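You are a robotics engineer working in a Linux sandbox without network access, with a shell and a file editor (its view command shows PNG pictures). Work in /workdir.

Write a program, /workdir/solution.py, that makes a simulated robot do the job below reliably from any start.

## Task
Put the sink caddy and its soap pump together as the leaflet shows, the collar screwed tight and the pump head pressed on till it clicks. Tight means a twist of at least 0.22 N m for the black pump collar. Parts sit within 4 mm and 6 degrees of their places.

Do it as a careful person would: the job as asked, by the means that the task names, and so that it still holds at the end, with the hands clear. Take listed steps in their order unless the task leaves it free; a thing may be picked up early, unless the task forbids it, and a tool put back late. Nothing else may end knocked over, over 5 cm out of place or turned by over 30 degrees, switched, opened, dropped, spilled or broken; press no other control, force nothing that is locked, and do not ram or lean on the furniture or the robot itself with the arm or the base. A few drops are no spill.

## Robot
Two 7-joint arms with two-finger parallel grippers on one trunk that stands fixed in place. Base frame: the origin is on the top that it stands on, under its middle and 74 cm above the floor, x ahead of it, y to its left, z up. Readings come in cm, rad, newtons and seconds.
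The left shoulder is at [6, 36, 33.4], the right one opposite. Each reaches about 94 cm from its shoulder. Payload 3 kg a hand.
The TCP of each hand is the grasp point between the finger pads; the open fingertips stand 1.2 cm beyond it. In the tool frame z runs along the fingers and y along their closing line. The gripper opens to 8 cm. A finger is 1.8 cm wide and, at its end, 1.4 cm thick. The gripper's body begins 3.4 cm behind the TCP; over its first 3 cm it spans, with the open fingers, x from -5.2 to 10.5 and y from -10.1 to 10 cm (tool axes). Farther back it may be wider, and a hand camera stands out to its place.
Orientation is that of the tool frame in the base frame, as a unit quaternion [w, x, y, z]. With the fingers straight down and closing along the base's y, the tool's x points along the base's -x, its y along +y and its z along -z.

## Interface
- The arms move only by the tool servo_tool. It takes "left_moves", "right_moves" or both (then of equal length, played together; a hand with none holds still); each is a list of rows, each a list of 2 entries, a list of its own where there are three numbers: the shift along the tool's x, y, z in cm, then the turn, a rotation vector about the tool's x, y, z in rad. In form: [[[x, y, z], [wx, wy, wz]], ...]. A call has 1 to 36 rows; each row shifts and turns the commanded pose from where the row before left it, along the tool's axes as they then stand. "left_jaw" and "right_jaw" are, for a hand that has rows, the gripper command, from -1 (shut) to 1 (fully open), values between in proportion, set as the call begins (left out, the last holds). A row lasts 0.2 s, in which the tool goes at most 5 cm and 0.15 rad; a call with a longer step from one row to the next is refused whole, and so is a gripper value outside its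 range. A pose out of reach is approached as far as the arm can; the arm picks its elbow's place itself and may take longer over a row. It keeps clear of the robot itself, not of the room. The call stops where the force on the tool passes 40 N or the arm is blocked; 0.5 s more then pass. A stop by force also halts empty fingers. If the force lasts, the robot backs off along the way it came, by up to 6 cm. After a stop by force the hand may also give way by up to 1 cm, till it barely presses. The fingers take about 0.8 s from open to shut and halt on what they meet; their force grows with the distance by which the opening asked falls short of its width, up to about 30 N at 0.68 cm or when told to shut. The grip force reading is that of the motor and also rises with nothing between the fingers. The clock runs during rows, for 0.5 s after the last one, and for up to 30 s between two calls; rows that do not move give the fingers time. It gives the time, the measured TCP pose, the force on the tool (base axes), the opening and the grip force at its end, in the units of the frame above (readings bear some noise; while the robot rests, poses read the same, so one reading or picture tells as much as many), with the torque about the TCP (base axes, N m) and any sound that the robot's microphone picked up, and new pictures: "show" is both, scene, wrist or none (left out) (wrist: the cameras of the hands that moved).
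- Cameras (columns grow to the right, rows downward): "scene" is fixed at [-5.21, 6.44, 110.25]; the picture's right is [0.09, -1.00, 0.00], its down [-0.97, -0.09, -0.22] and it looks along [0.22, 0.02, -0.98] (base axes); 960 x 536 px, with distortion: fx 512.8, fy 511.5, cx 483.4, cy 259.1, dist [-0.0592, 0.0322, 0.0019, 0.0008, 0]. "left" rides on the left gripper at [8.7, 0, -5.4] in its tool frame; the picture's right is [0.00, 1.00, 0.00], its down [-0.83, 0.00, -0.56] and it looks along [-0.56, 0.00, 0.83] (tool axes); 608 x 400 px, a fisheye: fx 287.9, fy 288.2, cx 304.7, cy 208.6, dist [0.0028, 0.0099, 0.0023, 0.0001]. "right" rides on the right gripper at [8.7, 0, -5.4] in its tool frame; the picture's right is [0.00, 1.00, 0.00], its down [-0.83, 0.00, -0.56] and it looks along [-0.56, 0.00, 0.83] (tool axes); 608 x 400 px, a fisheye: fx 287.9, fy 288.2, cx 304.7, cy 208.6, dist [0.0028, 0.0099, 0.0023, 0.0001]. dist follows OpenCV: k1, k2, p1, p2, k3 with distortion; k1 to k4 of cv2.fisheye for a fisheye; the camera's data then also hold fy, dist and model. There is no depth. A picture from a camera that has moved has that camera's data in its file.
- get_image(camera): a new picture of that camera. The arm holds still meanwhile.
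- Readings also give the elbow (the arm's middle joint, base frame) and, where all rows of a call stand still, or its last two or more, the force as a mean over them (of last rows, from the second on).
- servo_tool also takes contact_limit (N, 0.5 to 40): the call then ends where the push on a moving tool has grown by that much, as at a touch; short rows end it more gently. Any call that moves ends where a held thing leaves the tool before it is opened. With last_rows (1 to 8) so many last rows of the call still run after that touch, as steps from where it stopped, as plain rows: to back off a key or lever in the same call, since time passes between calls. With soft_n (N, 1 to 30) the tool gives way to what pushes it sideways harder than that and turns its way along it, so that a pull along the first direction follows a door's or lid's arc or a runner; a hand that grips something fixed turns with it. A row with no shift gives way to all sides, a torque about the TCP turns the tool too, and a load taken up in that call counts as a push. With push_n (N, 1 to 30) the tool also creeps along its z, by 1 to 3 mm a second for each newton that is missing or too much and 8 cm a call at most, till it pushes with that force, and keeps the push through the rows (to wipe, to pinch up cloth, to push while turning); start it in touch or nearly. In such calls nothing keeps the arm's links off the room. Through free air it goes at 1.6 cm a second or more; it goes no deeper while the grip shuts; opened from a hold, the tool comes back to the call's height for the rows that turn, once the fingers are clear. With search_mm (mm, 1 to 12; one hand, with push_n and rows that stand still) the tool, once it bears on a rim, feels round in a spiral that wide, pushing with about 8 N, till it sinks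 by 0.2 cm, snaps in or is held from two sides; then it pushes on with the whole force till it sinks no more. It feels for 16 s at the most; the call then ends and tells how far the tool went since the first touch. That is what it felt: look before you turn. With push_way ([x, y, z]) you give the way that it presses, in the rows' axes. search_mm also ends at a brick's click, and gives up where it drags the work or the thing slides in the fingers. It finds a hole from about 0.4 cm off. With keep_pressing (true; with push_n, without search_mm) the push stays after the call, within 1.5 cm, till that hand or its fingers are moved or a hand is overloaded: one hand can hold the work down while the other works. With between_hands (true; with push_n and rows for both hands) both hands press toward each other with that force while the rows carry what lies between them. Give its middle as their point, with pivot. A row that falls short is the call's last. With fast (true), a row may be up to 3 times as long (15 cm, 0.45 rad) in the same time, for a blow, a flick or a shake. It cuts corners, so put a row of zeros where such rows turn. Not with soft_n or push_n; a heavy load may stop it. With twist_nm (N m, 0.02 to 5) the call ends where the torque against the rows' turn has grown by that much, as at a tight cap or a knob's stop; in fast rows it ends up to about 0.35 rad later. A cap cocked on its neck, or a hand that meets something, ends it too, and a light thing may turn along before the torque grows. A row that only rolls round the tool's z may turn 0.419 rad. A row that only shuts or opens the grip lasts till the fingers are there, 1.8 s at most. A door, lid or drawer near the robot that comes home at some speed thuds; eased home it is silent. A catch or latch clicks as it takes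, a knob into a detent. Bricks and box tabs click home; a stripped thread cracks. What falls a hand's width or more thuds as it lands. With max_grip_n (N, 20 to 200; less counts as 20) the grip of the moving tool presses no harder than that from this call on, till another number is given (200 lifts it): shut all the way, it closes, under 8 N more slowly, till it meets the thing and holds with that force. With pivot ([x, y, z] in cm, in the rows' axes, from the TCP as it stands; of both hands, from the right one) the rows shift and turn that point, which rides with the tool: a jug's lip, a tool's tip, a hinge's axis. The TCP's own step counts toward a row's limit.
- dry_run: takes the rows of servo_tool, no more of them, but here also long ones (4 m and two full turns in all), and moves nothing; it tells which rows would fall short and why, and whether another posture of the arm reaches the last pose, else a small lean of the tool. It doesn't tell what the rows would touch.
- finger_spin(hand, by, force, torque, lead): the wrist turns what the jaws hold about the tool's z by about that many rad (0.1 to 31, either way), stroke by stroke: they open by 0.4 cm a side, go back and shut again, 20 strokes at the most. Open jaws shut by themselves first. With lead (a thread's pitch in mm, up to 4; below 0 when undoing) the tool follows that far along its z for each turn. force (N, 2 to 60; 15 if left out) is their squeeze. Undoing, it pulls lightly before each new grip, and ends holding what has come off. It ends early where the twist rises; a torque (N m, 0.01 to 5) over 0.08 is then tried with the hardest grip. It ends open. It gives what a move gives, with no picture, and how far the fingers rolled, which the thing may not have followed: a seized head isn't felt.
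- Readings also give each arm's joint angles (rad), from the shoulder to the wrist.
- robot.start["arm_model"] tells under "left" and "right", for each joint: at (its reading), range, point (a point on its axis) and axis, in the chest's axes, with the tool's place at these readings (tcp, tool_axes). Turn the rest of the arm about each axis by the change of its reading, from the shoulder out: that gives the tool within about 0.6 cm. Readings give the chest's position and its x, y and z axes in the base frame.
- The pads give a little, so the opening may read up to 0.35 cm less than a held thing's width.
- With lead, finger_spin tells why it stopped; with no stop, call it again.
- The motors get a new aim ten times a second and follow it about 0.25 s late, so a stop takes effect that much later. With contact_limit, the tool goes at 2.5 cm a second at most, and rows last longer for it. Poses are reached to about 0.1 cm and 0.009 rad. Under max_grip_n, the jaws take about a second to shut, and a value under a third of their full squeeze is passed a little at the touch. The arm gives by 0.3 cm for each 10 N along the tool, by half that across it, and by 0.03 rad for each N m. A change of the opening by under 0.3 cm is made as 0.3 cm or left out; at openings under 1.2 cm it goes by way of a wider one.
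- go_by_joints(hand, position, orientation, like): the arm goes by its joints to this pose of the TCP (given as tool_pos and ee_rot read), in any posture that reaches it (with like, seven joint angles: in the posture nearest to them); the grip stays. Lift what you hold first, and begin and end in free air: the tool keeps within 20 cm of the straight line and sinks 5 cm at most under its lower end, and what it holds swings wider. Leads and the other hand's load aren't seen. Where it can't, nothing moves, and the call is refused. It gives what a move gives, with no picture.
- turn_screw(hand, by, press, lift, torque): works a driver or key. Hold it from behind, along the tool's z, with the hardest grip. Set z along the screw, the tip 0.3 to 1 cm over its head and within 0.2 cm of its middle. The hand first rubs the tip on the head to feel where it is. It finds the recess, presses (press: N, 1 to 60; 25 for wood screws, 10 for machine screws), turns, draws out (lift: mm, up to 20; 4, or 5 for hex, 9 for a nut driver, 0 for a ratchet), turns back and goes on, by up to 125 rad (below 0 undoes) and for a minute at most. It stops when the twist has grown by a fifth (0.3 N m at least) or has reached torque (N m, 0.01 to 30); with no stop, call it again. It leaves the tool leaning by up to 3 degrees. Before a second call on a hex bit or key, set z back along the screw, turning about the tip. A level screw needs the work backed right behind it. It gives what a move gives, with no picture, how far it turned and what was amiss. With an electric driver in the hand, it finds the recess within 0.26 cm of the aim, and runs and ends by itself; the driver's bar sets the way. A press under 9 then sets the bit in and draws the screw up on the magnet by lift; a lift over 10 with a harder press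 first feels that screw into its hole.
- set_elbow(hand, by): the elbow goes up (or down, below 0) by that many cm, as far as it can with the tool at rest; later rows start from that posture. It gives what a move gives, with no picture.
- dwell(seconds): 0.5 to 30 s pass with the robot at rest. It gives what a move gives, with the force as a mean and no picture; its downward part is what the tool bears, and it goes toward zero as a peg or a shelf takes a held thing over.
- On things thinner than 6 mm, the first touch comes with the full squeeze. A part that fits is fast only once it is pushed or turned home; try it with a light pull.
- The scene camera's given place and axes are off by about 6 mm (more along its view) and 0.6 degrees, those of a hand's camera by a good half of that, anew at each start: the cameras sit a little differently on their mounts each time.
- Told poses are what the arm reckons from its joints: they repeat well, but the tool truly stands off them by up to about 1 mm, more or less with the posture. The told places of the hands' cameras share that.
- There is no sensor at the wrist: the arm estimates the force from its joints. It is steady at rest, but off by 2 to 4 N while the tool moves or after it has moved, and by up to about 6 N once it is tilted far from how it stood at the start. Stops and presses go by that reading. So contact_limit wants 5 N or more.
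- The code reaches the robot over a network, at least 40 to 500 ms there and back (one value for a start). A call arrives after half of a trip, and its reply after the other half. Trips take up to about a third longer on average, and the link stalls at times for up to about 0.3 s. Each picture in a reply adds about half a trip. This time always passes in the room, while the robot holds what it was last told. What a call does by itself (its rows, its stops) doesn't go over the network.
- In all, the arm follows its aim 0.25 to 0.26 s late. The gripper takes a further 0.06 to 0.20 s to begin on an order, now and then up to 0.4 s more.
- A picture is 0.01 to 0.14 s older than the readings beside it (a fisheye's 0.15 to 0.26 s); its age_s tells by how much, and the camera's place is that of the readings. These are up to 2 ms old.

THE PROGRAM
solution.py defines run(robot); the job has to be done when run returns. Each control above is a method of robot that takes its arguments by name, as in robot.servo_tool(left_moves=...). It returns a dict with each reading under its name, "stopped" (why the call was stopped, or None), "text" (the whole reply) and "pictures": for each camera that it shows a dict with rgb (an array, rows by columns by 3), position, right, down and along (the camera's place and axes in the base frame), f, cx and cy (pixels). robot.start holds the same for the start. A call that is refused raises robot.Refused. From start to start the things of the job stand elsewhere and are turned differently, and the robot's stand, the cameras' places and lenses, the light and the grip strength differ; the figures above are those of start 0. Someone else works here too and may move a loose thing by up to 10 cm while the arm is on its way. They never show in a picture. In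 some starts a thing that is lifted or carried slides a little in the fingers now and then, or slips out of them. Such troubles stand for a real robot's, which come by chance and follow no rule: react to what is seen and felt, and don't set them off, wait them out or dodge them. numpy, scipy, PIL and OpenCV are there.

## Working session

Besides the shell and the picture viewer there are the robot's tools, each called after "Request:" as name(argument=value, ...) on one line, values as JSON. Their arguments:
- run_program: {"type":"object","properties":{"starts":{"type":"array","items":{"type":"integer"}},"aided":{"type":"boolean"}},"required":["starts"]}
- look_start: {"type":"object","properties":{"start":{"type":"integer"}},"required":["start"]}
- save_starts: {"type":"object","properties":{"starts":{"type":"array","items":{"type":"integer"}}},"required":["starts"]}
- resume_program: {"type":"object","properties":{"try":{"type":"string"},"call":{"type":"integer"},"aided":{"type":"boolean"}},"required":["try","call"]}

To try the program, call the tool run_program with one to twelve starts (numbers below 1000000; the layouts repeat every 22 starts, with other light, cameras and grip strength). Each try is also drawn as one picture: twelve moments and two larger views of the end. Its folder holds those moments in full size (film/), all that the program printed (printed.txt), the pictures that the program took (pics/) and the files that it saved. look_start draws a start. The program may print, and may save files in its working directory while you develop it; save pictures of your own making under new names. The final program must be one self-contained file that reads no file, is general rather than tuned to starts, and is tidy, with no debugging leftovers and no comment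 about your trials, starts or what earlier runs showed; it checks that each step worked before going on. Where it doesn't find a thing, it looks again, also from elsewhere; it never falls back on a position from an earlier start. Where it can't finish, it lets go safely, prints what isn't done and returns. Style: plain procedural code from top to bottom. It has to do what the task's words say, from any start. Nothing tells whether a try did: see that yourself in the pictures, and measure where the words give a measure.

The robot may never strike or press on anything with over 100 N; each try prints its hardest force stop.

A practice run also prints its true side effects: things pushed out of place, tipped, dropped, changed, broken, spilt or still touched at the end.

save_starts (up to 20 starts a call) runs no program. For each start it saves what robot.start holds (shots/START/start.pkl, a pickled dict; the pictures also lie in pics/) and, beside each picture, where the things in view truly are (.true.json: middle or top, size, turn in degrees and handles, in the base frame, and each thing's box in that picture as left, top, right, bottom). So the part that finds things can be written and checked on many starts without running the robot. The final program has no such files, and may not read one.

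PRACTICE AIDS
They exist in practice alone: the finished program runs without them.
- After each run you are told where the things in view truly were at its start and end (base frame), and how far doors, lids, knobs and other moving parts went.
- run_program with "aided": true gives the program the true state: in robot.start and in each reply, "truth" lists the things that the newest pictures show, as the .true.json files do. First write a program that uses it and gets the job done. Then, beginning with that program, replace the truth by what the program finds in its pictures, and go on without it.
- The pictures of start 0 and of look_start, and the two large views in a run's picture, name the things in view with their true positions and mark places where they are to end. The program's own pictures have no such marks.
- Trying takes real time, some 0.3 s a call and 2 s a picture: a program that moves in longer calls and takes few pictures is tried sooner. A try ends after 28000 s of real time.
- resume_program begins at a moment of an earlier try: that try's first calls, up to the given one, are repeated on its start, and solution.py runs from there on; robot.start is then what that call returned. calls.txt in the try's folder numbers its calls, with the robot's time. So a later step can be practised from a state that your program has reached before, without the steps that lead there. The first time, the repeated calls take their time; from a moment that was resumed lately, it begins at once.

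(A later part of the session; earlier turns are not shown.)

```bash
cd /workdir; cat src/10_geometry.py src/20_shapes.py src/22_models.py
```

```text
from types import SimpleNamespace as Record

import cv2
import numpy as np
from scipy.sparse.csgraph import dijkstra
from scipy.spatial import cKDTree
from scipy.spatial.distance import cdist
from scipy.spatial.transform import Rotation

HANDS = ('left', 'right')
OTHER = {'left': 'right', 'right': 'left'}
X, Y, Z = np.eye(3)
DEG = np.pi / 180
world = Record()


class Trouble(Exception):
    """A step did not work out."""


# ---------------------------------------------------------------- poses (4 x 4, cm and rad)

def unit(v):
    return v / (np.linalg.norm(v, axis=-1, keepdims=True) + 1e-12)


def shift(*xyz):
    pose = np.eye(4)
    pose[:3, 3] = np.ravel(xyz)
    return pose


def turn(vector):
    pose = np.eye(4)
    pose[:3, :3] = cv2.Rodrigues(np.asarray(vector, float))[0]
    return pose


def turn_about(point, vector):
    return shift(point) @ turn(vector) @ shift(-np.asarray(point, float))


def turn_of(pose):
    return Rotation.from_matrix(pose[..., :3, :3]).as_rotvec()


def angle_between(a, b):
    return np.arccos(np.clip(np.sum(unit(a) * unit(b), axis=-1), -1, 1))


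def turn_between(a, b):
    """The shortest turn that takes direction a to direction b."""
    return unit(np.cross(a, b)) * angle_between(a, b)


def inverse(pose):
    return np.linalg.inv(pose)


def moved(pose, points):
    return np.asarray(points, float) @ pose[:3, :3].T + pose[:3, 3]


def blend(a, b, part):
    pose = a @ turn(turn_of(inverse(a) @ b) * part)
    pose[:3, 3] = a[:3, 3] + (b[:3, 3] - a[:3, 3]) * part
    return pose


def fingers_down(yaw=0.0, pitch=0.0):
    """Tool axes; with no yaw the camera is on the robot's side, and pitch swings the fingers away from it."""
    return turn(Z * yaw) @ turn(Y * (np.pi - pitch))


# ---------------------------------------------------------------- shapes of the things

def pieces(length, step):
    return np.maximum(1, np.ceil(length / step)).astype(int)


def skin(rings, colour, step, closed=True):
    """A surface through rings of points: its triangles, and samples of its edges and faces."""
    rings = np.asarray(rings, float)
    rings, ahead = (rings, np.roll(rings, -1, axis=1)) if closed else (rings[:, :-1], rings[:, 1:])
    a, b, c, d = rings[:-1], ahead[:-1], ahead[1:], rings[1:]
    normal = unit(np.cross(c - a, d - b))
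    start, end, one, two = (np.concatenate([u.reshape(-1, 3), v.reshape(-1, 3)]) for u, v in (
        (a[1:], a), (b[1:], d), (normal[:-1], np.roll(normal, 1, axis=1)), (normal[1:], normal)))
    length = np.linalg.norm(end - start, axis=1)
    count = pieces(length, step) * ((length > 1e-6) & (angle_between(one, two) > DEG))
    edge = np.repeat(np.arange(len(count)), count)
    along = (np.arange(len(edge)) - np.repeat(np.cumsum(count) - count, count) + 0.5)[:, None]
    span = (end - start)[edge] / count[edge, None]
    faces = []
    for p, q, r, s, n in zip(*(v.reshape(-1, 3) for v in (a, b, c, d, normal))):
        across = pieces(max(np.linalg.norm(q - p), np.linalg.norm(r - s)), step * 1.5)
        up = pieces(np.linalg.norm(s - p), step * 1.5)
        u, v = (g.reshape(-1, 1) for g in np.meshgrid((np.arange(across) + 0.5) / across, (np.arange(up) + 0.5) / up))
        spot = (p + (q - p) * u) * (1 - v) + (s + (r - s) * u) * v
        area = np.linalg.norm(np.cross(r - p, s - q)) / 2 / len(spot)
        faces.append(np.hstack([spot, np.tile([*n, area, COLOURS.index(colour)], (len(spot), 1))]))
    triangles = np.concatenate([np.stack(t, axis=2).reshape(-1, 3, 3) for t in ((a, b, c), (a, c, d))])
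    size = np.linalg.norm(np.cross(triangles[:, 1] - triangles[:, 0], triangles[:, 2] - triangles[:, 0]), axis=1)
    return Record(triangles=triangles[size > 1e-8], faces=np.concatenate(faces),
                  edges=np.stack([start[edge] + span * along, span, one[edge], two[edge]], axis=1))


def lathe(profile, colour, step, at=np.eye(4)):
    """A round body from (radius, height) pairs that run out, up and in again."""
    sides = 32 if step < 0.35 else 16
    angle = (np.arange(sides) + 0.5) * 2 * np.pi / sides
    rings = [np.stack([r * np.cos(angle), r * np.sin(angle), np.full(sides, z)], axis=1) for r, z in profile]
    return skin(moved(at, rings), colour, step)


def prism(levels, colour, step, at=np.eye(4)):
    """A body from (half length, half width, corner radius, height) levels."""
    rings = []
    for x, y, r, z in levels:
        arc = np.linspace(0, np.pi / 2, 4) if any(level[2] for level in levels) else [0.0]
        rings.append([[sx * (x - r) + r * np.cos(k * np.pi / 2 + t), sy * (y - r) + r * np.sin(k * np.pi / 2 + t), z]
                      for k, (sx, sy) in enumerate(((1, 1), (-1, 1), (-1, -1), (1, -1))) for t in arc])
    return skin(moved(at, rings), colour, step)


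def block(x, y, low, high, colour, step, at=np.eye(4)):
    return prism([(0, 0, 0, low), (x, y, 0, low), (x, y, 0, high), (0, 0, 0, high)], colour, step, at)


def pebble(x, y, high, radius, colour, step):
    """A block with rounded edges."""
    arc = [(radius * (1 - np.sin(a)), radius * (1 - np.cos(a))) for a in np.linspace(0.02, np.pi / 2, 4)]
    levels = [(inset, rise) for inset, rise in arc] + [(inset, high - rise) for inset, rise in arc[::-1]]
    return prism([(0, 0, 0, 0)] + [(x - inset, y - inset, radius - inset, z) for inset, z in levels] + [(0, 0, 0, high)], colour, step)


def lid(x, y, z, holes, colour, step):
    """A level face, without edges, that leaves out the holes (middle x, middle y, half length, half width)."""
    cuts = [np.unique([-half, half] + [hole[k] + side * hole[k + 2] for hole in holes for side in (-1, 1)]) for k, half in enumerate((x, y))]
    strips = []
    for near, far in zip(cuts[1], cuts[1][1:]):
        ends = sorted([-x, x] + [hole[0] + side * hole[2] for hole in holes for side in (-1, 1) if abs((near + far) / 2 - hole[1]) < hole[3]])
        strips += [skin([[[a, near, z], [b, near, z]], [[a, far, z], [b, far, z]]], colour, step, False) for a, b in zip(ends[::2], ends[1::2])]
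    return strips


def joined(*parts):
    shape = Record(**{key: np.concatenate([getattr(p, key) for p in parts]) for key in ('triangles', 'faces', 'edges')})
    shape.sharp = angle_between(shape.edges[:, 2], shape.edges[:, 3]) > 40 * DEG
    points = np.concatenate([shape.triangles.reshape(-1, 3), shape.edges[:, 0], shape.faces[:, :3]])
    shape.cloud = points[np.unique(np.round(points / 0.25), axis=0, return_index=True)[1]]
    shape.middle = (points.min(axis=0) + points.max(axis=0)) / 2
    shape.radius = np.linalg.norm(points - shape.middle, axis=1).max()
    return shape


COLOURS = ('pale', 'blue', 'green', 'orange', 'wood', 'gold', 'red', 'black', 'steel', 'stone')
BOARD_TOP, BASE_TOP = 0.8, 2.4
D = dict(yr0=0.9, yr2=1.09, yz2=11.625, ball=0.656, qi=0.604, qr=0.712, q0=0.052, q1=2.115, kh2=2.179, kr2=1.612, hh2=2.123, hr2=1.105,
         hz1=1.752, hl1=4.357, hz3=1.594, ow=0.692, oh=12.949, rr0=0.304, rz=0.119, rt=20.141, gw=2.796, gl=4.009, gh=1.314, sy=3.627,
         w0=2.196, w6=1.9, wz6=4.0, w7=1.603, wz7=5.521, ew=1.902, el=3.11, eh=2.574, er=0.379, Px=13.734, Py=11.434, ax=8.531,
         ay=-7.186, ar=0.765, ax1=1.003, ay1=-6.967, ar1=1.138, az1=1.511, ax2=-2.984, ay2=-0.473, ar2=1.131, az2=1.568, ax3=-2.964, ay3=6.2,
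         ar3=0.75, az3=2.098, tx=1.68, ty=5.492, tcx=9.457, tcy=3.02, vx=0.385, vy=1.371, vz=2.813, vcy=-8.053, vx1=4.955, vx2=-7.066,
         by=9.802, bx=-1.413, bh=2.885, bz=0.731, gx=-1.815, gy=0.777, ghx=2.924, ghy=4.126, gz=1.877, cx=-1.804, cy=-8.819, cr=2.895,
         cz=0.974, sx=3.813, sy1=4.507, sy2=-11.521, sh=0.73, sz=0.333, Bx=5.679, By=14.0, Bz=2.4, bw=2.805, bt=10.005, bc=0.494,
         nr=1.472, ni=1.131, nz=11.578, tr=0.365, tz=6.535, yr=1.09, fz0=10.55, fz1=10.824, fr=1.5, yi=0.744, yz=11.774, pr=0.718,
         pz=0.894, ps=0.455, ph=4.281, kr=1.896, kh=2.783, ki=0.5, hr=1.311, hh=2.333, hsr=0.348, hz=1.72, hl=4.02, hl2=4.704,
         hz2=1.12, oz=11.607, orr=0.567, rr=0.47, rl=18.524, rk=0.849, ur=2.833, ui=2.467, uh=3.992, uf=0.383, sw=0.396, sp=0.586,
         w1=2.133, wz1=2.824, w2=2.333, wz2=3.674, w3=1.313, wz3=4.491, w4=1.674, wz4=6.502, w5=1.315, wz5=7.112)


def make_shape(name, step):
    """The thing's shape, sampled about every step cm; it stands on z = 0."""
    d = Record(**D)
    if name == 'base':
        holes = [(d.bx, d.by, d.bh, d.bh, d.bz), (d.gx, d.gy, d.ghx, d.ghy, d.gz),
                 (d.sx, d.sy1, d.sh, d.sh, d.sz), (d.sx, d.sy2, d.sh, d.sh, d.sz)]
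        hollows = [prism([(x + 0.01, y + 0.01, 0, d.Bz), (x, y, 0, d.Bz), (x, y, 0, floor), (0, 0, 0, floor)], 'green', step, shift(cx, cy, 0))
                   for cx, cy, x, y, floor in holes]
        return joined(prism([(0, 0, 0, 0), (d.Bx, d.By, 0, 0), (d.Bx, d.By, 0, d.Bz), (d.Bx - 0.01, d.By - 0.01, 0, d.Bz)], 'green', step),
                      lathe([(d.cr * 1.42, d.Bz), (d.cr, d.Bz), (d.cr, d.cz), (0, d.cz)], 'green', step, shift(d.cx, d.cy, 0)), *hollows,
                      *lid(d.Bx, d.By, d.Bz, holes + [(d.cx, d.cy, d.cr, d.cr)], 'green', step))
    if name == 'bottle':
        return joined(pebble(d.bw, d.bw, d.bt, d.bc, 'pale', step),
                      lathe([(d.nr, d.bt), (d.nr, d.nz), (d.ni, d.nz), (d.ni, d.bt)], 'pale', step))
    if name == 'barrel':
        return joined(lathe([(0, 0), (d.tr, 0), (d.tr, d.tz), (d.yr0, d.tz), (d.yr, d.tz + 0.2), (d.yr, d.fz0), (d.fr, d.fz0), (d.fr, d.fz1), (d.yr2, d.fz1),
                             (d.yr2, d.yz), (d.yi + 0.1, d.yz), (d.yi, d.yz2), (d.yi, 7)], 'pale', step))
    if name == 'ball':
        return joined(lathe([(d.ball * np.sin(a), 0.7 - d.ball * np.cos(a)) for a in np.linspace(0, np.pi, 13 if step < 0.35 else 7)], 'steel', step))
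    if name == 'spring':
        return joined(lathe([(d.qi, 0.1), (d.qr, d.q0), (d.qr, d.q1), (d.qi, d.q1), (d.qi, 0.1)], 'gold', step))
    if name == 'plunger':
        return joined(lathe([(0, 0), (d.pr, 0), (d.pr, d.pz), (0, d.pz)], 'red', step),
                      lathe([(d.ps, d.pz), (d.ps, d.ph), (0, d.ph)], 'steel', step))
    if name == 'collar':
        return joined(lathe([(1.5, 2), (1.5, 0), (d.kr, 0), (d.kr, d.kh2), (d.kr2, d.kh), (d.ki, d.kh), (d.ki, 2)], 'black', step))
    if name == 'head':
        return joined(lathe([(0, 0), (d.hr, 0), (d.hr, d.hh2), (d.hr2, d.hh), (0, d.hh)], 'steel', step),
                      pipe([[-d.hr, 0, d.hz], [-d.hl, 0, d.hz1], [-d.hl1, 0, d.hz3], [-d.hl2, 0, d.hz2]], d.hsr, 'steel', step))
    if name == 'post':
        return joined(block(d.ow, d.ow, 0, d.oh, 'wood', step),
                      lathe([(0.69, 0.71), (d.orr, 0.71), (d.orr, -0.71), (0.69, -0.71)], 'wood', step, shift(0, 0, d.oz) @ turn(X * np.pi / 2)))
    if name == 'rail':
        return joined(lathe([(0, 0), (d.rr0, 0), (d.rr, d.rz), (d.rr, d.rl)], 'steel', step),
                      lathe([(0, d.rl), (d.rk, d.rl), (d.rk, d.rt - 0.15), (d.rk - 0.15, d.rt), (0, d.rt)], 'black', step))
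    if name == 'cup':
        return joined(lathe([(0, 0), (d.ur, 0), (d.ur, d.uh), (d.ui, d.uh), (d.ui, d.uf), (0, d.uf)], 'orange', step))
    if name == 'grid':
        return joined(block(d.gw, d.gl, 0, d.sp, 'wood', step),
                      *[block(d.gw, d.sw, d.sp, d.gh, 'wood', step, shift(0, y, 0)) for y in np.linspace(-d.sy, d.sy, 5)])
    if name == 'brush':
        return joined(lathe([(0, 0), (d.w0, 0), (d.w1, d.wz1), (d.w2, d.wz1), (d.w2, d.wz2), (d.w6, d.wz6), (d.w3, d.wz3), (d.w7, d.wz7), (d.w4, d.wz4), (d.w5, d.wz5), (0, d.wz5)], 'wood', step))
    if name == 'stone':
        return joined(pebble(d.ew, d.el, d.eh, d.er, 'stone', step))
    if name in ('pump board', 'caddy board'):
        plate = block(d.Px, d.Py, 0, BOARD_TOP, 'blue', step)
        plate.triangles = plate.triangles[:0]
    if name == 'pump board':
        return joined(plate, *[lathe([(r, BOARD_TOP), (r, z), (r - 0.3, z), (r - 0.3, BOARD_TOP)], 'blue', step, shift(x, y, 0))
                               for x, y, r, z in ((d.ax, d.ay, d.ar, 5), (d.ax1, d.ay1, d.ar1, d.az1), (d.ax2, d.ay2, d.ar2, d.az2), (d.ax3, d.ay3, d.ar3, d.az3))])
    if name == 'caddy board':
        return joined(plate, block(d.tx, d.ty, BOARD_TOP, 2.8, 'blue', step, shift(d.tcx, d.tcy, 0)),
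                      *[block(d.vx, d.vy, BOARD_TOP, d.vz, 'blue', step, shift(x, d.vcy, 0)) for x in (d.vx1, d.vx2)])
    if name == 'leaflet':
        return joined(block(0.2, 21, 0, 32.7, 'pale', step, turn(Y * 0.63)))


def pipe(path, radius, colour, step):
    """A round bar along a path in the x-z plane, closed at its end."""
    angle = (np.arange(16 if step < 0.35 else 8) + 0.5)[:, None] * np.pi / (8 if step < 0.35 else 4)
    rings = [point + radius * (np.cos(angle) * Y + np.sin(angle) * np.cross(way, Y))
             for point, way in zip(np.array(path), unit(np.gradient(path, axis=0)))]
    return skin(rings + [rings[0] * 0 + path[-1]], colour, step)


def make_thing(name, pose):
    kind = name.rstrip(' 12')
    if kind not in SHAPES:
        fine, rough = (0.5, 1.5) if kind in ('pump board', 'caddy board', 'leaflet') else (0.25, 0.6)
        SHAPES[kind] = make_shape(kind, fine), make_shape(kind, rough)
    return Record(name=name, kind=kind, shape=SHAPES[kind][0], rough=SHAPES[kind][1], pose=pose, hand=None)


SHAPES = {}
```

```bash
cd /workdir; cat src/30_camera.py src/35_fit.py
```

```text
# ---------------------------------------------------------------- cameras

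def told_camera(picture):
    pose = shift(picture['position'])
    pose[:3, :3] = Rotation.from_matrix(np.stack([picture[k] for k in ('right', 'down', 'along')], axis=1)).as_matrix()
    return pose


def make_view(picture, hand=None):
    """A picture with its lens, its edges, and how both arms stood when it was taken."""
    view = Record(image=picture['rgb'].astype(np.float32), hand=hand, told=told_camera(picture), nudge=np.eye(4),
                  fisheye=picture.get('model') == 'fisheye', dist=np.asarray(picture['dist'], float),
                  focal=np.array([picture['f'], picture['fy']]), centre=np.array([picture['cx'], picture['cy']]),
                  tools={h: tool_now(h) for h in HANDS}, gaps={h: gap_now(h) for h in HANDS},
                  joints={h: joints_now(h) for h in HANDS}, strokes=None, colours=None)
    if hand:
        view.tools[hand] = view.told @ inverse(world.lenses[hand])
    smooth = cv2.GaussianBlur(view.image, (0, 0), 0.7)
    bands = smooth @ np.float32([[0.3, 0.9, 0.45], [0.5, -0.9, 0.45], [0.2, 0, -0.9]])
    light = cv2.GaussianBlur(bands[..., 0], (0, 0), 2.5)[..., None] * 0.6 + 0.25 * np.percentile(bands[..., 0], 90)
    du, dv = (cv2.Scharr(bands, -1, k, 1 - k) / 32 / light for k in (1, 0))
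    view.slopes = np.stack([(du * du).sum(axis=2), (du * dv).sum(axis=2), (dv * dv).sum(axis=2)], axis=2)
    view.grain = max(0.004, np.sqrt(np.percentile((view.slopes[..., 0] + view.slopes[..., 2])[40:-40, 80:-80], 35)))
    return view


def camera_pose(view):
    if view.hand is None:
        return view.told
    return view.tools[view.hand] @ view.nudge @ world.mounts[view.hand] @ world.lenses[view.hand]


def pixels(view, local):
    """Where points given in the camera's own axes fall in its picture."""
    x, y, z = local[..., 0], local[..., 1], local[..., 2]
    k = view.dist.astype(local.dtype)
    if view.fisheye:
        off = np.hypot(x, y) + 1e-9
        angle = np.arctan2(off, z)
        square = np.minimum(angle * angle, 2)
        scale = angle * (1 + square * (k[0] + square * (k[1] + square * (k[2] + square * k[3])))) / off
        u, v = x * scale, y * scale
    else:
        x, y = x / np.maximum(z, 1e-3), y / np.maximum(z, 1e-3)
        square = np.minimum(x * x + y * y, 3)
        scale = 1 + square * (k[0] + square * (k[1] + square * k[4]))
        u = x * scale + 2 * k[2] * x * y + k[3] * (square + 2 * x * x)
        v = y * scale + k[2] * (square + 2 * y * y) + 2 * k[3] * x * y
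    return np.stack([u, v], axis=-1) * view.focal.astype(local.dtype) + view.centre.astype(local.dtype)


def project(view, points):
    return pixels(view, moved(inverse(camera_pose(view)), points))


def in_picture(view, spots, border=3):
    height, width = view.image.shape[:2]
    u, v = spots[..., 0], spots[..., 1]
    inside = (u > border) & (u < width - 1 - border) & (v > border) & (v < height - 1 - border)
    if view.fisheye:
        inside &= (u - view.centre[0]) ** 2 + (v - view.centre[1]) ** 2 < (view.focal[0] * 1.04) ** 2
    return inside


def sample(image, spots):
    """The picture's values at places between its pixels."""
    flat = spots.reshape(-1, 2).astype(np.float32)
    padded = np.pad(flat, ((0, 512 - len(flat) % 512), (0, 0))).reshape(-1, 512, 2)
    values = cv2.remap(image, padded, None, cv2.INTER_LINEAR, borderMode=cv2.BORDER_REPLICATE)
    return values.reshape(-1, *image.shape[2:])[:len(flat)].reshape(*spots.shape[:-1], *image.shape[2:])


# ---------------------------------------------------------------- fitting shapes to the edges in pictures

def parent_pose(thing, view):
    if thing.hand is None:
        return np.eye(4)
    return view.tools[thing.hand] @ (view.nudge if thing.hand == view.hand else np.eye(4))


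def behind_triangles(points, eye, triangles):
    rays = (points - eye).astype(np.float32)
    a, b, c = np.swapaxes(triangles - eye, 0, 1).astype(np.float32)
    volume = np.sum(a * np.cross(b, c), axis=1)
    one, two, three = (rays @ (np.cross(p, q) * np.sign(volume)[:, None]).T for p, q in ((a, b), (b, c), (c, a)))
    return ((one > 0) & (two > 0) & (three > 0) & (one + two + three > np.abs(volume))).any(axis=1)


def behind_robot(points, eye, view):
    """Which points an arm or a hand hides from the eye."""
    hidden = np.zeros(len(points), bool)
    rays = points - eye
    for hand in HANDS:
        arm = world.arms[hand]
        balls, radii = ball_places(hand, view.joints[hand])[0, arm.link < 7] - eye, arm.radius[arm.link < 7]
        along = np.clip(rays @ balls.T / np.sum(rays * rays, axis=1)[:, None], 0, 1)
        hidden |= (np.linalg.norm(rays[:, None] * along[..., None] - balls, axis=2) < radii - 0.5).any(axis=1)
        middles, halves = hand_boxes(view.gaps[hand])
        start = moved(inverse(view.tools[hand]), eye)
        outside = (np.abs(start - middles) > halves + 0.5).any(axis=1)
        way = (rays @ view.tools[hand][:3, :3])[:, None] + 1e-9
        ends = [((middles + side * halves)[outside] - start) / way for side in (-1, 1)]
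        enter, leave = np.minimum(*ends).max(axis=2), np.maximum(*ends).min(axis=2)
        hidden |= ((enter < leave) & (enter < 0.99) & (leave > 0)).any(axis=1)
    return hidden


def in_sight(points, view, things):
    """Which points are in the picture and not hidden by the robot or by these things."""
    eye = camera_pose(view)[:3, 3]
    seen = in_picture(view, project(view, points)) & ~behind_robot(points, eye, view)
    for thing in things:
        pose = parent_pose(thing, view) @ thing.pose
        middle = moved(pose, thing.shape.middle) - eye
        reach = np.linalg.norm(middle)
        near = seen.copy()
        if reach > thing.shape.radius:
            near &= unit(points - eye) @ middle > np.sqrt(reach ** 2 - thing.shape.radius ** 2)
        if near.any():
            seen[near] = ~behind_triangles(points[near], eye, moved(pose, thing.rough.triangles))
    return seen


def with_neighbours(things):
    names = [thing.name for thing in things]
    return list(things) + [t for t in world.things.values() if t.name not in names]


def outline(thing, view, things):
    """The thing's edge samples (place and stretch, in its own axes) that the view should show."""
    pose = parent_pose(thing, view) @ thing.pose
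    place, span, one, two = np.swapaxes(thing.shape.edges, 0, 1)
    toward = unit(moved(inverse(pose), camera_pose(view)[:3, 3]) - place)
    first, second = np.sum(one * toward, axis=1) > 0, np.sum(two * toward, axis=1) > 0
    keep = np.flatnonzero((first != second) | (thing.shape.sharp & first & second))
    lifted = place[keep] + 0.12 * toward[keep] + 0.05 * unit(one + two)[keep]
    keep = keep[in_sight(moved(pose, lifted), view, things)] if len(keep) else keep
    return place[keep], span[keep]


def edge_strength(view, spots, normals):
    """How strongly the picture changes along the normals (and not across them), in grains."""
    uu, uv, vv = np.moveaxis(sample(view.slopes, spots), -1, 0)
    u, v = normals[..., 0], normals[..., 1]
    along = np.maximum(u * u * uu + 2 * u * v * uv + v * v * vv, 0)
    return np.sqrt(along) / view.grain, np.sqrt(np.maximum(uu + vv - along, 0)) / view.grain


def find_edges(thing, view, samples, reach):
    """For each edge sample, the nearest clear edge of the picture within reach pixels."""
    pose = parent_pose(thing, view) @ thing.pose
    points = moved(pose, samples[0])
    spots = project(view, points)
    stretch = project(view, moved(pose, samples[0] + samples[1] * 0.1)) - spots
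    normals = unit(stretch) @ [[0, 1], [-1, 0]]
    offsets = np.arange(-np.ceil(reach) - 1, np.ceil(reach) + 1.1)
    strength, across = edge_strength(view, spots[:, None] + normals[:, None] * offsets[:, None], normals[:, None])
    low, here, high = strength[:, :-2], strength[:, 1:-1], strength[:, 2:]
    place = offsets[1:-1] + np.clip((low - high) / (2 * np.minimum(low + high - 2 * here, -1e-6)), -0.5, 0.5)
    clear = np.maximum(here - 1.5 * across[:, 1:-1] - 1, 0) * ((here > low) & (here >= high))
    clear = clear / (clear + 2.5)
    best = (clear * np.exp(-0.5 * (place / (0.7 * reach)) ** 2)).argmax(axis=1)
    rows = np.arange(len(best))
    return Record(points=points, spots=spots, normals=normals, offset=place[rows, best], clear=clear[rows, best],
                  length=np.minimum(np.linalg.norm(stretch, axis=1) * 10, 8))


def loosen(holder, key, pivot, spread):
    """Let the pose holder.key change in a fit: about the pivot, by about spread (3 shifts, 3 turns) in its parent's axes."""
    start = vars(holder)[key] if isinstance(holder, Record) else holder[key]
    return Record(owner=holder, slot=vars(holder) if isinstance(holder, Record) else holder, key=key, start=start,
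                  pivot=moved(inverse(start), pivot), weight=1 / np.asarray(spread, float) ** 2)


def loosen_thing(thing, spread):
    return loosen(thing, 'pose', np.zeros(3) if thing.hand else moved(thing.pose, thing.shape.middle), spread)


def adjust(things, views, loose, reaches=(6, 4, 2.5, 1.5), focus=None):
    """Move what is loose (things, views' nudges, cameras' mounts) till the things' outlines lie on the pictures' edges."""
    size = 6 * len(loose)
    blockers = with_neighbours(things)
    for reach in reaches:
        sights = [(thing, view, outline(thing, view, blockers)) for thing in things for view in views]
        for _ in range(3):
            matrix = np.diag(np.concatenate([part.weight for part in loose]))
            pivots = [moved(part.slot[part.key], part.pivot) for part in loose]
            pull = -matrix @ np.concatenate([[*(pivot - moved(part.start, part.pivot)), *turn_of(part.slot[part.key] @ inverse(part.start))]
                                             for part, pivot in zip(loose, pivots)])
            rates, offsets, weights = [np.zeros((0, size))], [[]], [[]]
            for thing, view, samples in sights:
                if len(samples[0]) == 0:
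                    continue
                found = find_edges(thing, view, samples, reach)
                slope = np.stack([np.sum((project(view, found.points + 0.01 * axis) - found.spots) * found.normals, axis=1)
                                  for axis in np.eye(3)], axis=1) / 0.01
                rate = np.zeros((len(slope), size))
                for k, (part, pivot) in enumerate(zip(loose, pivots)):
                    if part.owner is thing:
                        parent, sign = parent_pose(thing, view), 1
                    elif (part.owner is view and thing.hand != view.hand) or (part.owner is world.mounts and part.key == view.hand):
                        parent, sign = view.tools[view.hand], -1
                    else:
                        continue
                    lever = np.cross(found.points - moved(parent, pivot), slope)
                    rate[:, 6 * k:6 * k + 6] = sign * np.hstack([slope @ parent[:3, :3], lever @ parent[:3, :3]])
                rates.append(rate)
                offsets.append(found.offset)
                away = 0 if focus is None else np.linalg.norm(found.points - focus, axis=1) / 5
                weights.append(found.clear * found.length / 4 / (1 + away ** 4))
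            rates, offsets, weights = np.vstack(rates), np.concatenate(offsets), np.concatenate(weights)
            step = np.zeros(size)
            for _ in range(4):
                trust = weights / (1 + ((offsets - rates @ step) / (0.4 * reach)) ** 2) ** 2 / (0.5 + 0.25 * reach) ** 2
                step = np.linalg.solve(matrix + (rates.T * trust) @ rates, pull + (rates.T * trust) @ offsets)
            for part, pivot, change in zip(loose, pivots, step.reshape(-1, 6)):
                part.slot[part.key] = shift(change[:3]) @ turn_about(pivot, change[3:]) @ part.slot[part.key]


def edge_support(thing, views, things=()):
    """The share of the thing's outline that the pictures bear out, and that outline's length in pixels."""
    blockers = with_neighbours([thing, *things])
    good = length = 0.0
    for view in views:
        samples = outline(thing, view, blockers)
        if len(samples[0]):
            found = find_edges(thing, view, samples, 2)
            good += np.sum(found.length * np.minimum(found.clear * 2, 1) * np.exp(-0.5 * (found.offset / 1.1) ** 2))
            length += found.length.sum()
    return good / (length + 5), length
```

```bash
cd /workdir; cat src/50_arm.py src/60_motion.py
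```

```text
# ---------------------------------------------------------------- the arms' reach and room

def make_arm(hand, reply):
    """The arm's joints, and a row of balls (link, middle, radius) that covers its links."""
    model = reply['arm_model'][hand]
    chest = shift(reply['chest position'])
    chest[:3, :3] = np.transpose(reply['chest axes'])
    point, axis = moved(chest, model['point']), unit(np.array(model['axis']) @ chest[:3, :3].T)
    tool = shift(model['tcp'])
    tool[:3, :3] = Rotation.from_matrix(np.transpose(model['tool_axes'])).as_matrix()
    tool = chest @ tool
    shoulder, elbow, wrist = point[0], point[3], point[4]
    upper = unit(point[2] - shoulder)
    fore = axis[4] * np.sign(axis[4] @ (wrist - elbow))
    balls = [(0, shoulder - Z * down, radius) for down, radius in ((28, 9.0), (20, 7.2), (12, 6.8))]
    balls += [(0, shoulder - Z * 28 - X * 7, 10.0)]
    balls += [(1, shoulder + axis[1] * side, 6.6) for side in (-6.5, 0, 6.5)]
    balls += [(2, shoulder + upper * out, 6.6) for out in (10, 17, 24)]
    balls += [(3, elbow + axis[3] * side, 6.2) for side in (-5.5, 0, 5.5)]
    balls += [(4, wrist - fore * back, 6.2) for back in (32, 25)]
    balls += [(5, wrist - fore * back + axis[5] * side, radius)
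              for back, radius in ((17, 4.6), (9, 4.6), (0, 5.2)) for side in (-6.5, 0, 6.5)]
    balls += [(6, moved(tool, -Z * back), radius) for back, radius in ((13, 4.6), (17, 4.6), (21, 5.0), (26, 4.8))]
    balls += [(7, moved(tool, [0, side, -back]), 4.0) for side in (-7, -2.5, 2.5, 7) for back in (6.5, 11)]
    balls += [(7, moved(tool, middle), 2.6) for middle in ([8.7, 0, -5.4], [0, 4, -1], [0, -4, -1], [0, 0, -1])]
    link, middle, radius = (np.array(column) for column in zip(*balls))
    low, high = np.transpose(model['range'])
    return Record(at=np.array(model['at']), point=point, axis=axis, tool=tool, low=low, high=high,
                  link=link, middle=middle, radius=radius, rest=np.array([0, -0.6, 0, 2.5, 0, 1.24, -0.3]))


def link_poses(hand, joints):
    """For rows of joint angles, how each of the eight links has moved."""
    arm = world.arms[hand]
    angle = (np.atleast_2d(joints) - arm.at)[..., None, None]
    cross = np.cross(np.eye(3)[None], arm.axis[:, None])
    steps = np.tile(np.eye(4), (len(angle), 8, 1, 1))
    steps[:, 1:, :3, :3] = np.eye(3) + np.sin(angle) * cross + (1 - np.cos(angle)) * (cross @ cross)
    steps[:, 1:, :3, 3] = arm.point - (steps[:, 1:, :3, :3] @ arm.point[..., None])[..., 0]
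    for link in range(2, 8):
        steps[:, link] = steps[:, link - 1] @ steps[:, link]
    return steps


def tool_poses(hand, joints):
    return link_poses(hand, joints)[:, 7] @ world.arms[hand].tool


def ball_places(hand, joints):
    arm = world.arms[hand]
    links = link_poses(hand, joints)[:, arm.link]
    return (links[..., :3, :3] @ arm.middle[..., None])[..., 0] + links[..., :3, 3]


def solve_joints(hand, goals, seeds, rounds=60, ease=0.0):
    """Joint angles for each goal from its seed, and whether they reach it; ease pulls off the joints' limits."""
    arm = world.arms[hand]
    joints = np.array(np.broadcast_to(seeds, (len(goals), 7)), float)
    for done in range(rounds + 1):
        links = link_poses(hand, joints)
        tool = links[:, 7] @ arm.tool
        miss = np.hstack([(goals[:, :3, 3] - tool[:, :3, 3]) / 30, turn_of(goals @ np.swapaxes(tool * (np.arange(4) < 3), 1, 2))])
        if done == rounds:
            return joints, np.linalg.norm(miss, axis=1) < 0.004
        axis = (links[:, :7, :3, :3] @ arm.axis[..., None])[..., 0]
        point = (links[:, :7, :3, :3] @ arm.point[..., None])[..., 0] + links[:, :7, :3, 3]
        rates = np.swapaxes(np.concatenate([np.cross(axis, tool[:, None, :3, 3] - point) / 30, axis], axis=2), 1, 2)
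        pull = np.exp((arm.low - joints) / 0.15) - np.exp((joints - arm.high) / 0.15)
        pull = pull * ease * (done < rounds - 12)
        rest = miss - (rates @ pull[..., None])[..., 0]
        square = rates @ np.swapaxes(rates, 1, 2) + np.eye(6) * 0.002
        step = pull + (np.swapaxes(rates, 1, 2) @ np.linalg.solve(square, rest[..., None]))[..., 0]
        step *= np.minimum(1, 0.4 / (np.abs(step).max(axis=1, keepdims=True) + 1e-9))
        joints = np.clip(joints + step, arm.low + 0.02, arm.high - 0.02)


def hand_boxes(gap):
    """Middles and half sizes of boxes, in the tool's axes, that cover the hand with a little to spare."""
    boxes = [((-2.6, -10.5, -10), (2.6, 10.5, -3.15)), ((-3.4, -6, -10), (3.4, 6, -5.5)),
             ((-4.7, -9.3, -15), (4.7, 9.3, -9.8)), ((-1.5, -10.5, -13), (1.5, 10.5, -9.8)),
             ((-5.5, -2.2, -8.5), (-2, 2.2, -3.8)), ((6.5, -2.0, -7.8), (10.8, 2.0, -3.3)), ((2, -1, -10.3), (7.5, 1, -5.7))]
    for side in (-1, 1):
        boxes += [((-0.95, side * gap / 2, -0.8), (0.95, side * (gap / 2 + 1.45), 1.2)),
                  ((-1.1, side * (gap / 2 + 0.3), -2.0), (1.1, side * (gap / 2 + 2.2), -0.8)),
                  ((-1.2, side * (gap / 2 + 0.6), -3.4), (1.2, side * (gap / 2 + 2.7), -2.0))]
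    boxes = np.array(boxes, float)
    return boxes.mean(axis=1), np.abs(boxes[:, 1] - boxes[:, 0]) / 2


def box_corners(middles, halves):
    signs = np.array([[x, y, z] for x in (-1, 1) for y in (-1, 1) for z in (-1, 1)])
    return (middles[:, None] + halves[:, None] * signs).reshape(-1, 3)


def obstacles(skip=(), above=-1.0):
    """Points on everything that stands in the room, but the things in skip."""
    clouds = [moved(t.pose, t.shape.cloud) for t in world.things.values() if t.hand is None and t.name not in skip]
    points = np.concatenate(clouds + [[[0, 0, 500]]])
    return cKDTree(points[points[:, 2] > above])


def wall_room(points):
    """The distance to the walls behind and to the left, to the wall shelf, and to what stands on the next table."""
    x, y, z = np.moveaxis(points - world.origin, -1, 0)
    return np.min([40 - x, 59.5 - y, np.maximum(13 - x, 76 - z), np.maximum(y + 61, z - 30)], axis=0)


def box_room(points, gap):
    """The least distance of points, given in the tool's axes, from the hand."""
    middles, halves = hand_boxes(gap)
    points = points[(np.abs(points - [2.6, 0, -6.9]) < [12.2, 14.5, 12.1]).all(axis=1)].astype(np.float32)
    if len(points) == 0:
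        return 4.0
    out = [np.abs(points[:, k, None] - middles[:, k].astype(np.float32)) - halves[:, k].astype(np.float32) for k in range(3)]
    inside = np.maximum(np.maximum(out[0], out[1]), out[2]).min()
    return float(inside if inside < 0 else np.sqrt(sum(np.maximum(side, 0) ** 2 for side in out).min()))


def hand_room(tools, gap, tree, load=None):
    """The free room, up to 4 cm, round the hand and the points it carries, for each tool pose."""
    tools = np.asarray(tools)
    corners = box_corners(*hand_boxes(gap))
    hull = np.vstack([[[0, -5, -8], [0, 5, -8], [5, 0, -6], [0, 0, -2]], corners, np.zeros((0, 3)) if load is None else load])
    hull = hull @ np.swapaxes(tools[:, :3, :3], 1, 2) + tools[:, None, :3, 3]
    room = np.minimum(4, np.minimum(hull[..., 2] - world.floor, wall_room(hull) - 1).min(axis=1))
    close = (tree.query(hull[:, :4], distance_upper_bound=14)[0] < [14, 14, 11, 11.5]).any(axis=1)
    for i in np.flatnonzero(close & (room > -1)):
        room[i] = min(room[i], box_room((tree.data - tools[i, :3, 3]) @ tools[i, :3, :3], gap))
    if load is not None:
        room = np.minimum(room, tree.query(hull[:, -len(load):], distance_upper_bound=4.2)[0].min(axis=1) - 0.2)
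    return room


def arms_apart(hand, balls, others):
    """The room between the arm's balls and the other arm in any of its postures."""
    arm, other = world.arms[hand], world.arms[OTHER[hand]]
    theirs = ball_places(OTHER[hand], others)
    apart = cdist(balls[:, arm.link > 1].reshape(-1, 3), theirs.reshape(-1, 3)) - np.tile(other.radius, len(theirs))
    return (apart.min(axis=1).reshape(len(balls), -1) - arm.radius[arm.link > 1]).min(axis=1) - 1.5


def arm_room(hand, joints, tree, others=None):
    """The free room round the arm's links, for each row of joint angles; others are the other arm's angles."""
    arm = world.arms[hand]
    balls = ball_places(hand, joints)
    links, swinging = (arm.link > 1) & (arm.link < 7), arm.link > 1
    room = np.minimum(wall_room(balls) - 1.5, balls[..., 2] - 0.5 - world.floor)
    room = np.minimum(room, np.minimum(tree.query(balls, distance_upper_bound=14)[0], 14) - 0.5)
    room = (room - arm.radius)[:, links].min(axis=1)
    mast = np.hypot(balls[..., 0] + 1, balls[..., 1]) - np.where(balls[..., 2] < 25, 7.5, 4.5) - arm.radius
    apart = arms_apart(hand, balls, joints_now(OTHER[hand]) if others is None else others)
    outer, inner = arm.link >= 5, arm.link <= 1
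    folded = np.linalg.norm(balls[:, outer, None] - balls[:, None, inner], axis=3) - arm.radius[inner]
    folded -= (arm.radius + np.where(arm.link == 7, 1.5, 0.5))[outer, None]
    return np.min([room, mast[:, swinging].min(axis=1), apart, folded.min(axis=(1, 2))], axis=0)


def posture_cost(hand, joints):
    """Low for postures that are far from the joints' limits and free to move every way."""
    arm = world.arms[hand]
    margin = np.minimum(joints - arm.low, arm.high - joints)
    links = link_poses(hand, joints)
    axis = (links[:, :7, :3, :3] @ arm.axis[..., None])[..., 0]
    point = (links[:, :7, :3, :3] @ arm.point[..., None])[..., 0] + links[:, :7, :3, 3]
    rates = np.concatenate([np.cross(axis, (links[:, 7] @ arm.tool)[:, None, :3, 3] - point) / 30, axis], axis=2)
    freedom = np.linalg.svd(rates, compute_uv=False)[:, -1]
    return (3 * np.exp(-margin / 0.12).sum(axis=1) + 3 * np.exp(-freedom / 0.08)
            + 0.15 * (joints[:, [2, 4]] ** 2).sum(axis=1))


def postures(hand, chains, tree, others=None):
    """For each chain of nearby tool poses, the best joint angles along it and their cost (inf: out of reach)."""
    arm, now = world.arms[hand], joints_now(hand)
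    chains = np.asarray(chains)
    seeds = np.array([now, [0, 0, 0, 2.3, 0, 0.8, 0]] + [np.array(seed) * [side, 1, side, 1, side, 1, 1] for side in (-1, 1) for seed in (
        [-0.2, 0.35, 0, 2.85, 2.55, -0.05, 0], [-0.4, 0.3, 0, 2.8, 1.5, 0, 0], [-0.8, 0.3, 1, 2.3, 0, 0.7, 0],
        [-0.9, 0.8, 1.2, 2.0, -1.2, 0.9, 0])])
    goals = np.repeat(chains, len(seeds), axis=0)
    joints = np.tile(seeds, (len(chains), 1))
    fresh = np.arange(len(joints)) % len(seeds) > 0
    bearing = np.arctan2(*(goals[:, 0, 1::-1, 3] - arm.point[0, 1::-1]).T) * arm.axis[0, 2]
    joints[fresh, 0] += bearing[fresh]
    roll = turn_of(inverse(tool_poses(hand, joints)) @ goals[:, 0])[:, 2] * np.sign(arm.axis[6] @ arm.tool[:3, 2])
    centre = (arm.low[6] + arm.high[6]) / 2
    joints[fresh, 6] = (centre + (joints[:, 6] + roll - centre + np.pi) % (2 * np.pi) - np.pi)[fresh]
    cost, route = np.zeros(len(joints)), []
    for k in range(chains.shape[1]):
        good = np.isfinite(cost)
        joints = joints.copy()
        if good.any():
            joints[good], reached = solve_joints(hand, goals[good, k], joints[good], 14 if k else 50, 0 if k else 0.25)
            room = arm_room(hand, joints[good], tree, others)
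            here = posture_cost(hand, joints[good]) + 1.5 * np.exp(-room / 2)
            if k:
                here += 3 * np.maximum(np.abs(joints - route[-1])[good].max(axis=1) - 0.5, 0)
            cost[good] = np.where(reached & (room > 0), np.maximum(cost[good], here), np.inf)
        route.append(joints)
    cost += 0.04 * np.abs(route[0] - now).sum(axis=1)
    best = cost.reshape(len(chains), -1).argmin(axis=1) + np.arange(len(chains)) * len(seeds)
    return np.stack(route, axis=1)[best], cost[best]


# ---------------------------------------------------------------- moving

def joints_now(hand):
    return np.array(world.reply[hand + '_joint angles'])


def tool_now(hand):
    pose = shift(world.reply[hand + '_tool_pos'])
    pose[:3, :3] = Rotation.from_quat(np.roll(world.reply[hand + '_ee_rot'], -1)).as_matrix()
    return pose


def gap_now(hand):
    return world.reply[hand + '_finger_gap']


def force_now(hand):
    return np.array(world.reply[hand + '_contact_force'])


def load_of(hand):
    """Points, in the tool's axes, on what the hand holds."""
    for thing in world.things.values():
        if thing.hand == hand:
            return moved(thing.pose, thing.rough.cloud[::3])
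    return None


def row_between(a, b):
    step = inverse(a) @ b
    return [step[:3, 3].tolist(), turn_of(step).tolist()]


def servo(hand, goals, step=3.0, still=0, **options):
    """Straight moves of the tool through the goals; returns why it stopped short, or None."""
    poses = [world.aims[hand]]
    for goal in goals:
        start = poses[-1]
        count = pieces(max(np.linalg.norm(goal[:3, 3] - start[:3, 3]) / step,
                           np.linalg.norm(turn_of(inverse(start) @ goal)) / 0.12), 1)
        poses += [blend(start, goal, (k + 1) / count) for k in range(count)]
    poses += poses[-1:] * still
    if 'jaw' in options:
        options[hand + '_jaw'] = options.pop('jaw')
    for first in range(0, len(poses) - 1, 36):
        part = poses[first:first + 37]
        rows = [row_between(a, b) for a, b in zip(part, part[1:])]
        world.reply = world.robot.servo_tool(**{hand + '_moves': rows}, **options)
        guided = 'push_n' in options or 'soft_n' in options
        world.aims[hand] = tool_now(hand) if world.reply['stopped'] or guided else part[-1]
        if world.reply['stopped']:
            return world.reply['stopped']
    return None


def joint_line(a, b):
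    return np.linspace(a, b, pieces(np.abs(b - a).max(), 0.05) + 1)


def route_room(hand, a, b, tree):
    """The least room along the joints' straight way from a to b, beyond what is asked for there."""
    line = joint_line(a, b)
    room = arm_room(hand, line, tree)
    if room.min() < min(0, room[0] - 0.3):
        return -1.0
    tools = tool_poses(hand, line)
    room = hand_room(tools, gap_now(hand), tree, load_of(hand))
    gone = np.linalg.norm(tools[:, :3, 3] - tools[0, :3, 3], axis=1) + 10 * np.abs(line - a).max(axis=1)
    left = np.linalg.norm(tools[:, :3, 3] - tools[-1, :3, 3], axis=1) + 10 * np.abs(line - b).max(axis=1)
    asked = np.minimum(2.5, np.minimum(room[0] - 0.25 + 0.1 * gone, room[-1] - 0.25 + 0.1 * left))
    return (room - asked).min()


def find_route(hand, goal, tree):
    """Postures that lead from where the arm is to the goal through free air (None: no way was found)."""
    start = joints_now(hand)
    if route_room(hand, start, goal, tree) >= 0:
        return [goal]
    arm, nodes = world.arms[hand], [start, goal]
    for joints in (start, (start + goal) / 2, goal):
        tool = tool_poses(hand, joints)[0]
        outward = unit((tool[:3, 3] - arm.point[0]) * [1, 1, 0])
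        lifted = [shift(Z * up + outward * out) @ tool for up, out in ((5, 0), (12, 0), (22, 0), (12, 10), (12, -10), (22, 16))]
        found, reached = solve_joints(hand, np.array(lifted), joints, 25)
        nodes += list(found[reached])
    tried = {(0, 1): False}
    for spreads in ((0.25, 0.5), (0.15, 0.4, 0.8), (0.3, 0.6, 1.0)):
        for spread in spreads:
            part = np.clip(world.random.uniform(-0.3, 1.3, (36, 1)), 0, 1)
            extra = start * part + goal * (1 - part) + world.random.normal(0, spread, (36, 7))
            extra = np.clip(extra - np.array([0, 1, 0, 1, 0, 0, 0]) * min(spread, 0.4), arm.low + 0.1, arm.high - 0.1)
            free = (arm_room(hand, extra, tree) > 1) & (hand_room(tool_poses(hand, extra), gap_now(hand), tree, load_of(hand)) > 3)
            nodes += list(extra[free])
        length = cdist(nodes, nodes) ** 1.2 + 0.5
        for (i, j), free in tried.items():
            length[i, j] = length[i, j] * 0.7 if free else np.inf
        for _ in range(150):
            before = dijkstra(length, indices=0, return_predecessors=True)[1]
            if before[1] < 0:
                break
            way = [1]
            while way[0] != 0:
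                way.insert(0, before[way[0]])
            for i, j in zip(way, way[1:]):
                if (i, j) not in tried:
                    tried[i, j] = route_room(hand, nodes[i], nodes[j], tree) >= 0
                    length[i, j] = length[i, j] * 0.7 if tried[i, j] else np.inf
                if not tried[i, j]:
                    break
            else:
                return [nodes[k] for k in way[1:]]
    return None


def go_leg(hand, joints, goal=None, tries=4):
    """One straight move of the joints: in halves where the tool would swing wide, in part by rows where it is refused."""
    start = joints_now(hand)
    tools = tool_poses(hand, joint_line(start, joints))
    places = tools[:, :3, 3]
    straight = np.linspace(places[0], places[-1], len(places))
    if np.linalg.norm(places - straight, axis=1).max() > 14 or places[:, 2].min() < straight[:, 2].min() - 3.5:
        go_leg(hand, (start + joints) / 2)
        return go_leg(hand, joints, goal)
    goal = tools[-1] if goal is None else goal
    try:
        world.reply = world.robot.go_by_joints(
            hand=hand, position=goal[:3, 3].tolist(), like=joints.tolist(),
            orientation=np.roll(Rotation.from_matrix(goal[:3, :3]).as_quat(), 1).tolist())
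        world.aims[hand] = tool_now(hand) if world.reply['stopped'] else goal
    except world.robot.Refused as refusal:
        if tries == 0 or route_room(hand, start, joints, obstacles()) < -0.5:
            raise Trouble(f'the {hand} arm refused a move ({refusal})')
        if servo(hand, tools[2:len(tools) // tries + 2:2] if tries > 1 else [*tools[2::2], goal]) is None and tries > 1:
            return go_leg(hand, joints, goal, tries - 1)
    if world.reply['stopped']:
        raise Trouble(f"the {hand} arm was stopped ({world.reply['stopped']})")


def travel(hand, goal, joints, first=True):
    """Take the tool through free air to the goal, which the arm reaches with these joint angles."""
    legs = find_route(hand, joints, obstacles())
    if legs is None and first and not world.parked[OTHER[hand]]:
        park(OTHER[hand], False)
        legs = find_route(hand, joints, obstacles())
    world.troubles.append((hand, goal))
    if legs is None:
        raise Trouble(f'no free way for the {hand} arm')
    world.parked[hand] = False
    for leg in legs[:-1]:
        go_leg(hand, leg)
    go_leg(hand, joints, goal)
    world.troubles.pop()


def park(hand, first=True):
    if not world.parked[hand]:
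        rest = world.arms[hand].rest
        travel(hand, tool_poses(hand, rest)[0], rest, first)
        world.parked[hand] = True


def make_way(hand, joints):
    """Park the other arm if it is near any of these postures."""
    if arms_apart(hand, ball_places(hand, joints), joints_now(OTHER[hand])).min() < 2:
        park(OTHER[hand])


def set_jaws(hand, gap, **options):
    if gap == 0 or abs(gap_now(hand) - gap) > 0.25:
        servo(hand, [], still=1, jaw=float(np.clip(gap / 4 - 1, -1, 1)), **options)


def take_view(hand):
    view = make_view(world.robot.get_image(camera=hand)['pictures'][hand], hand)
    dev_view(view)  # DEV
    return view


def wake(robot):
    world.robot, world.reply, world.things, world.random = robot, robot.start, {}, np.random.default_rng(1)
    world.arms = {hand: make_arm(hand, robot.start) for hand in HANDS}
    world.aims = {hand: tool_now(hand) for hand in HANDS}
    world.lenses = {hand: inverse(tool_now(hand)) @ told_camera(robot.start['pictures'][hand]) for hand in HANDS}
    world.mounts = {hand: np.eye(4) for hand in HANDS}
    world.parked, world.troubles = {hand: False for hand in HANDS}, []
    world.origin, world.floor = np.array([28.0, -5.0, 0.0]), 26.0
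```

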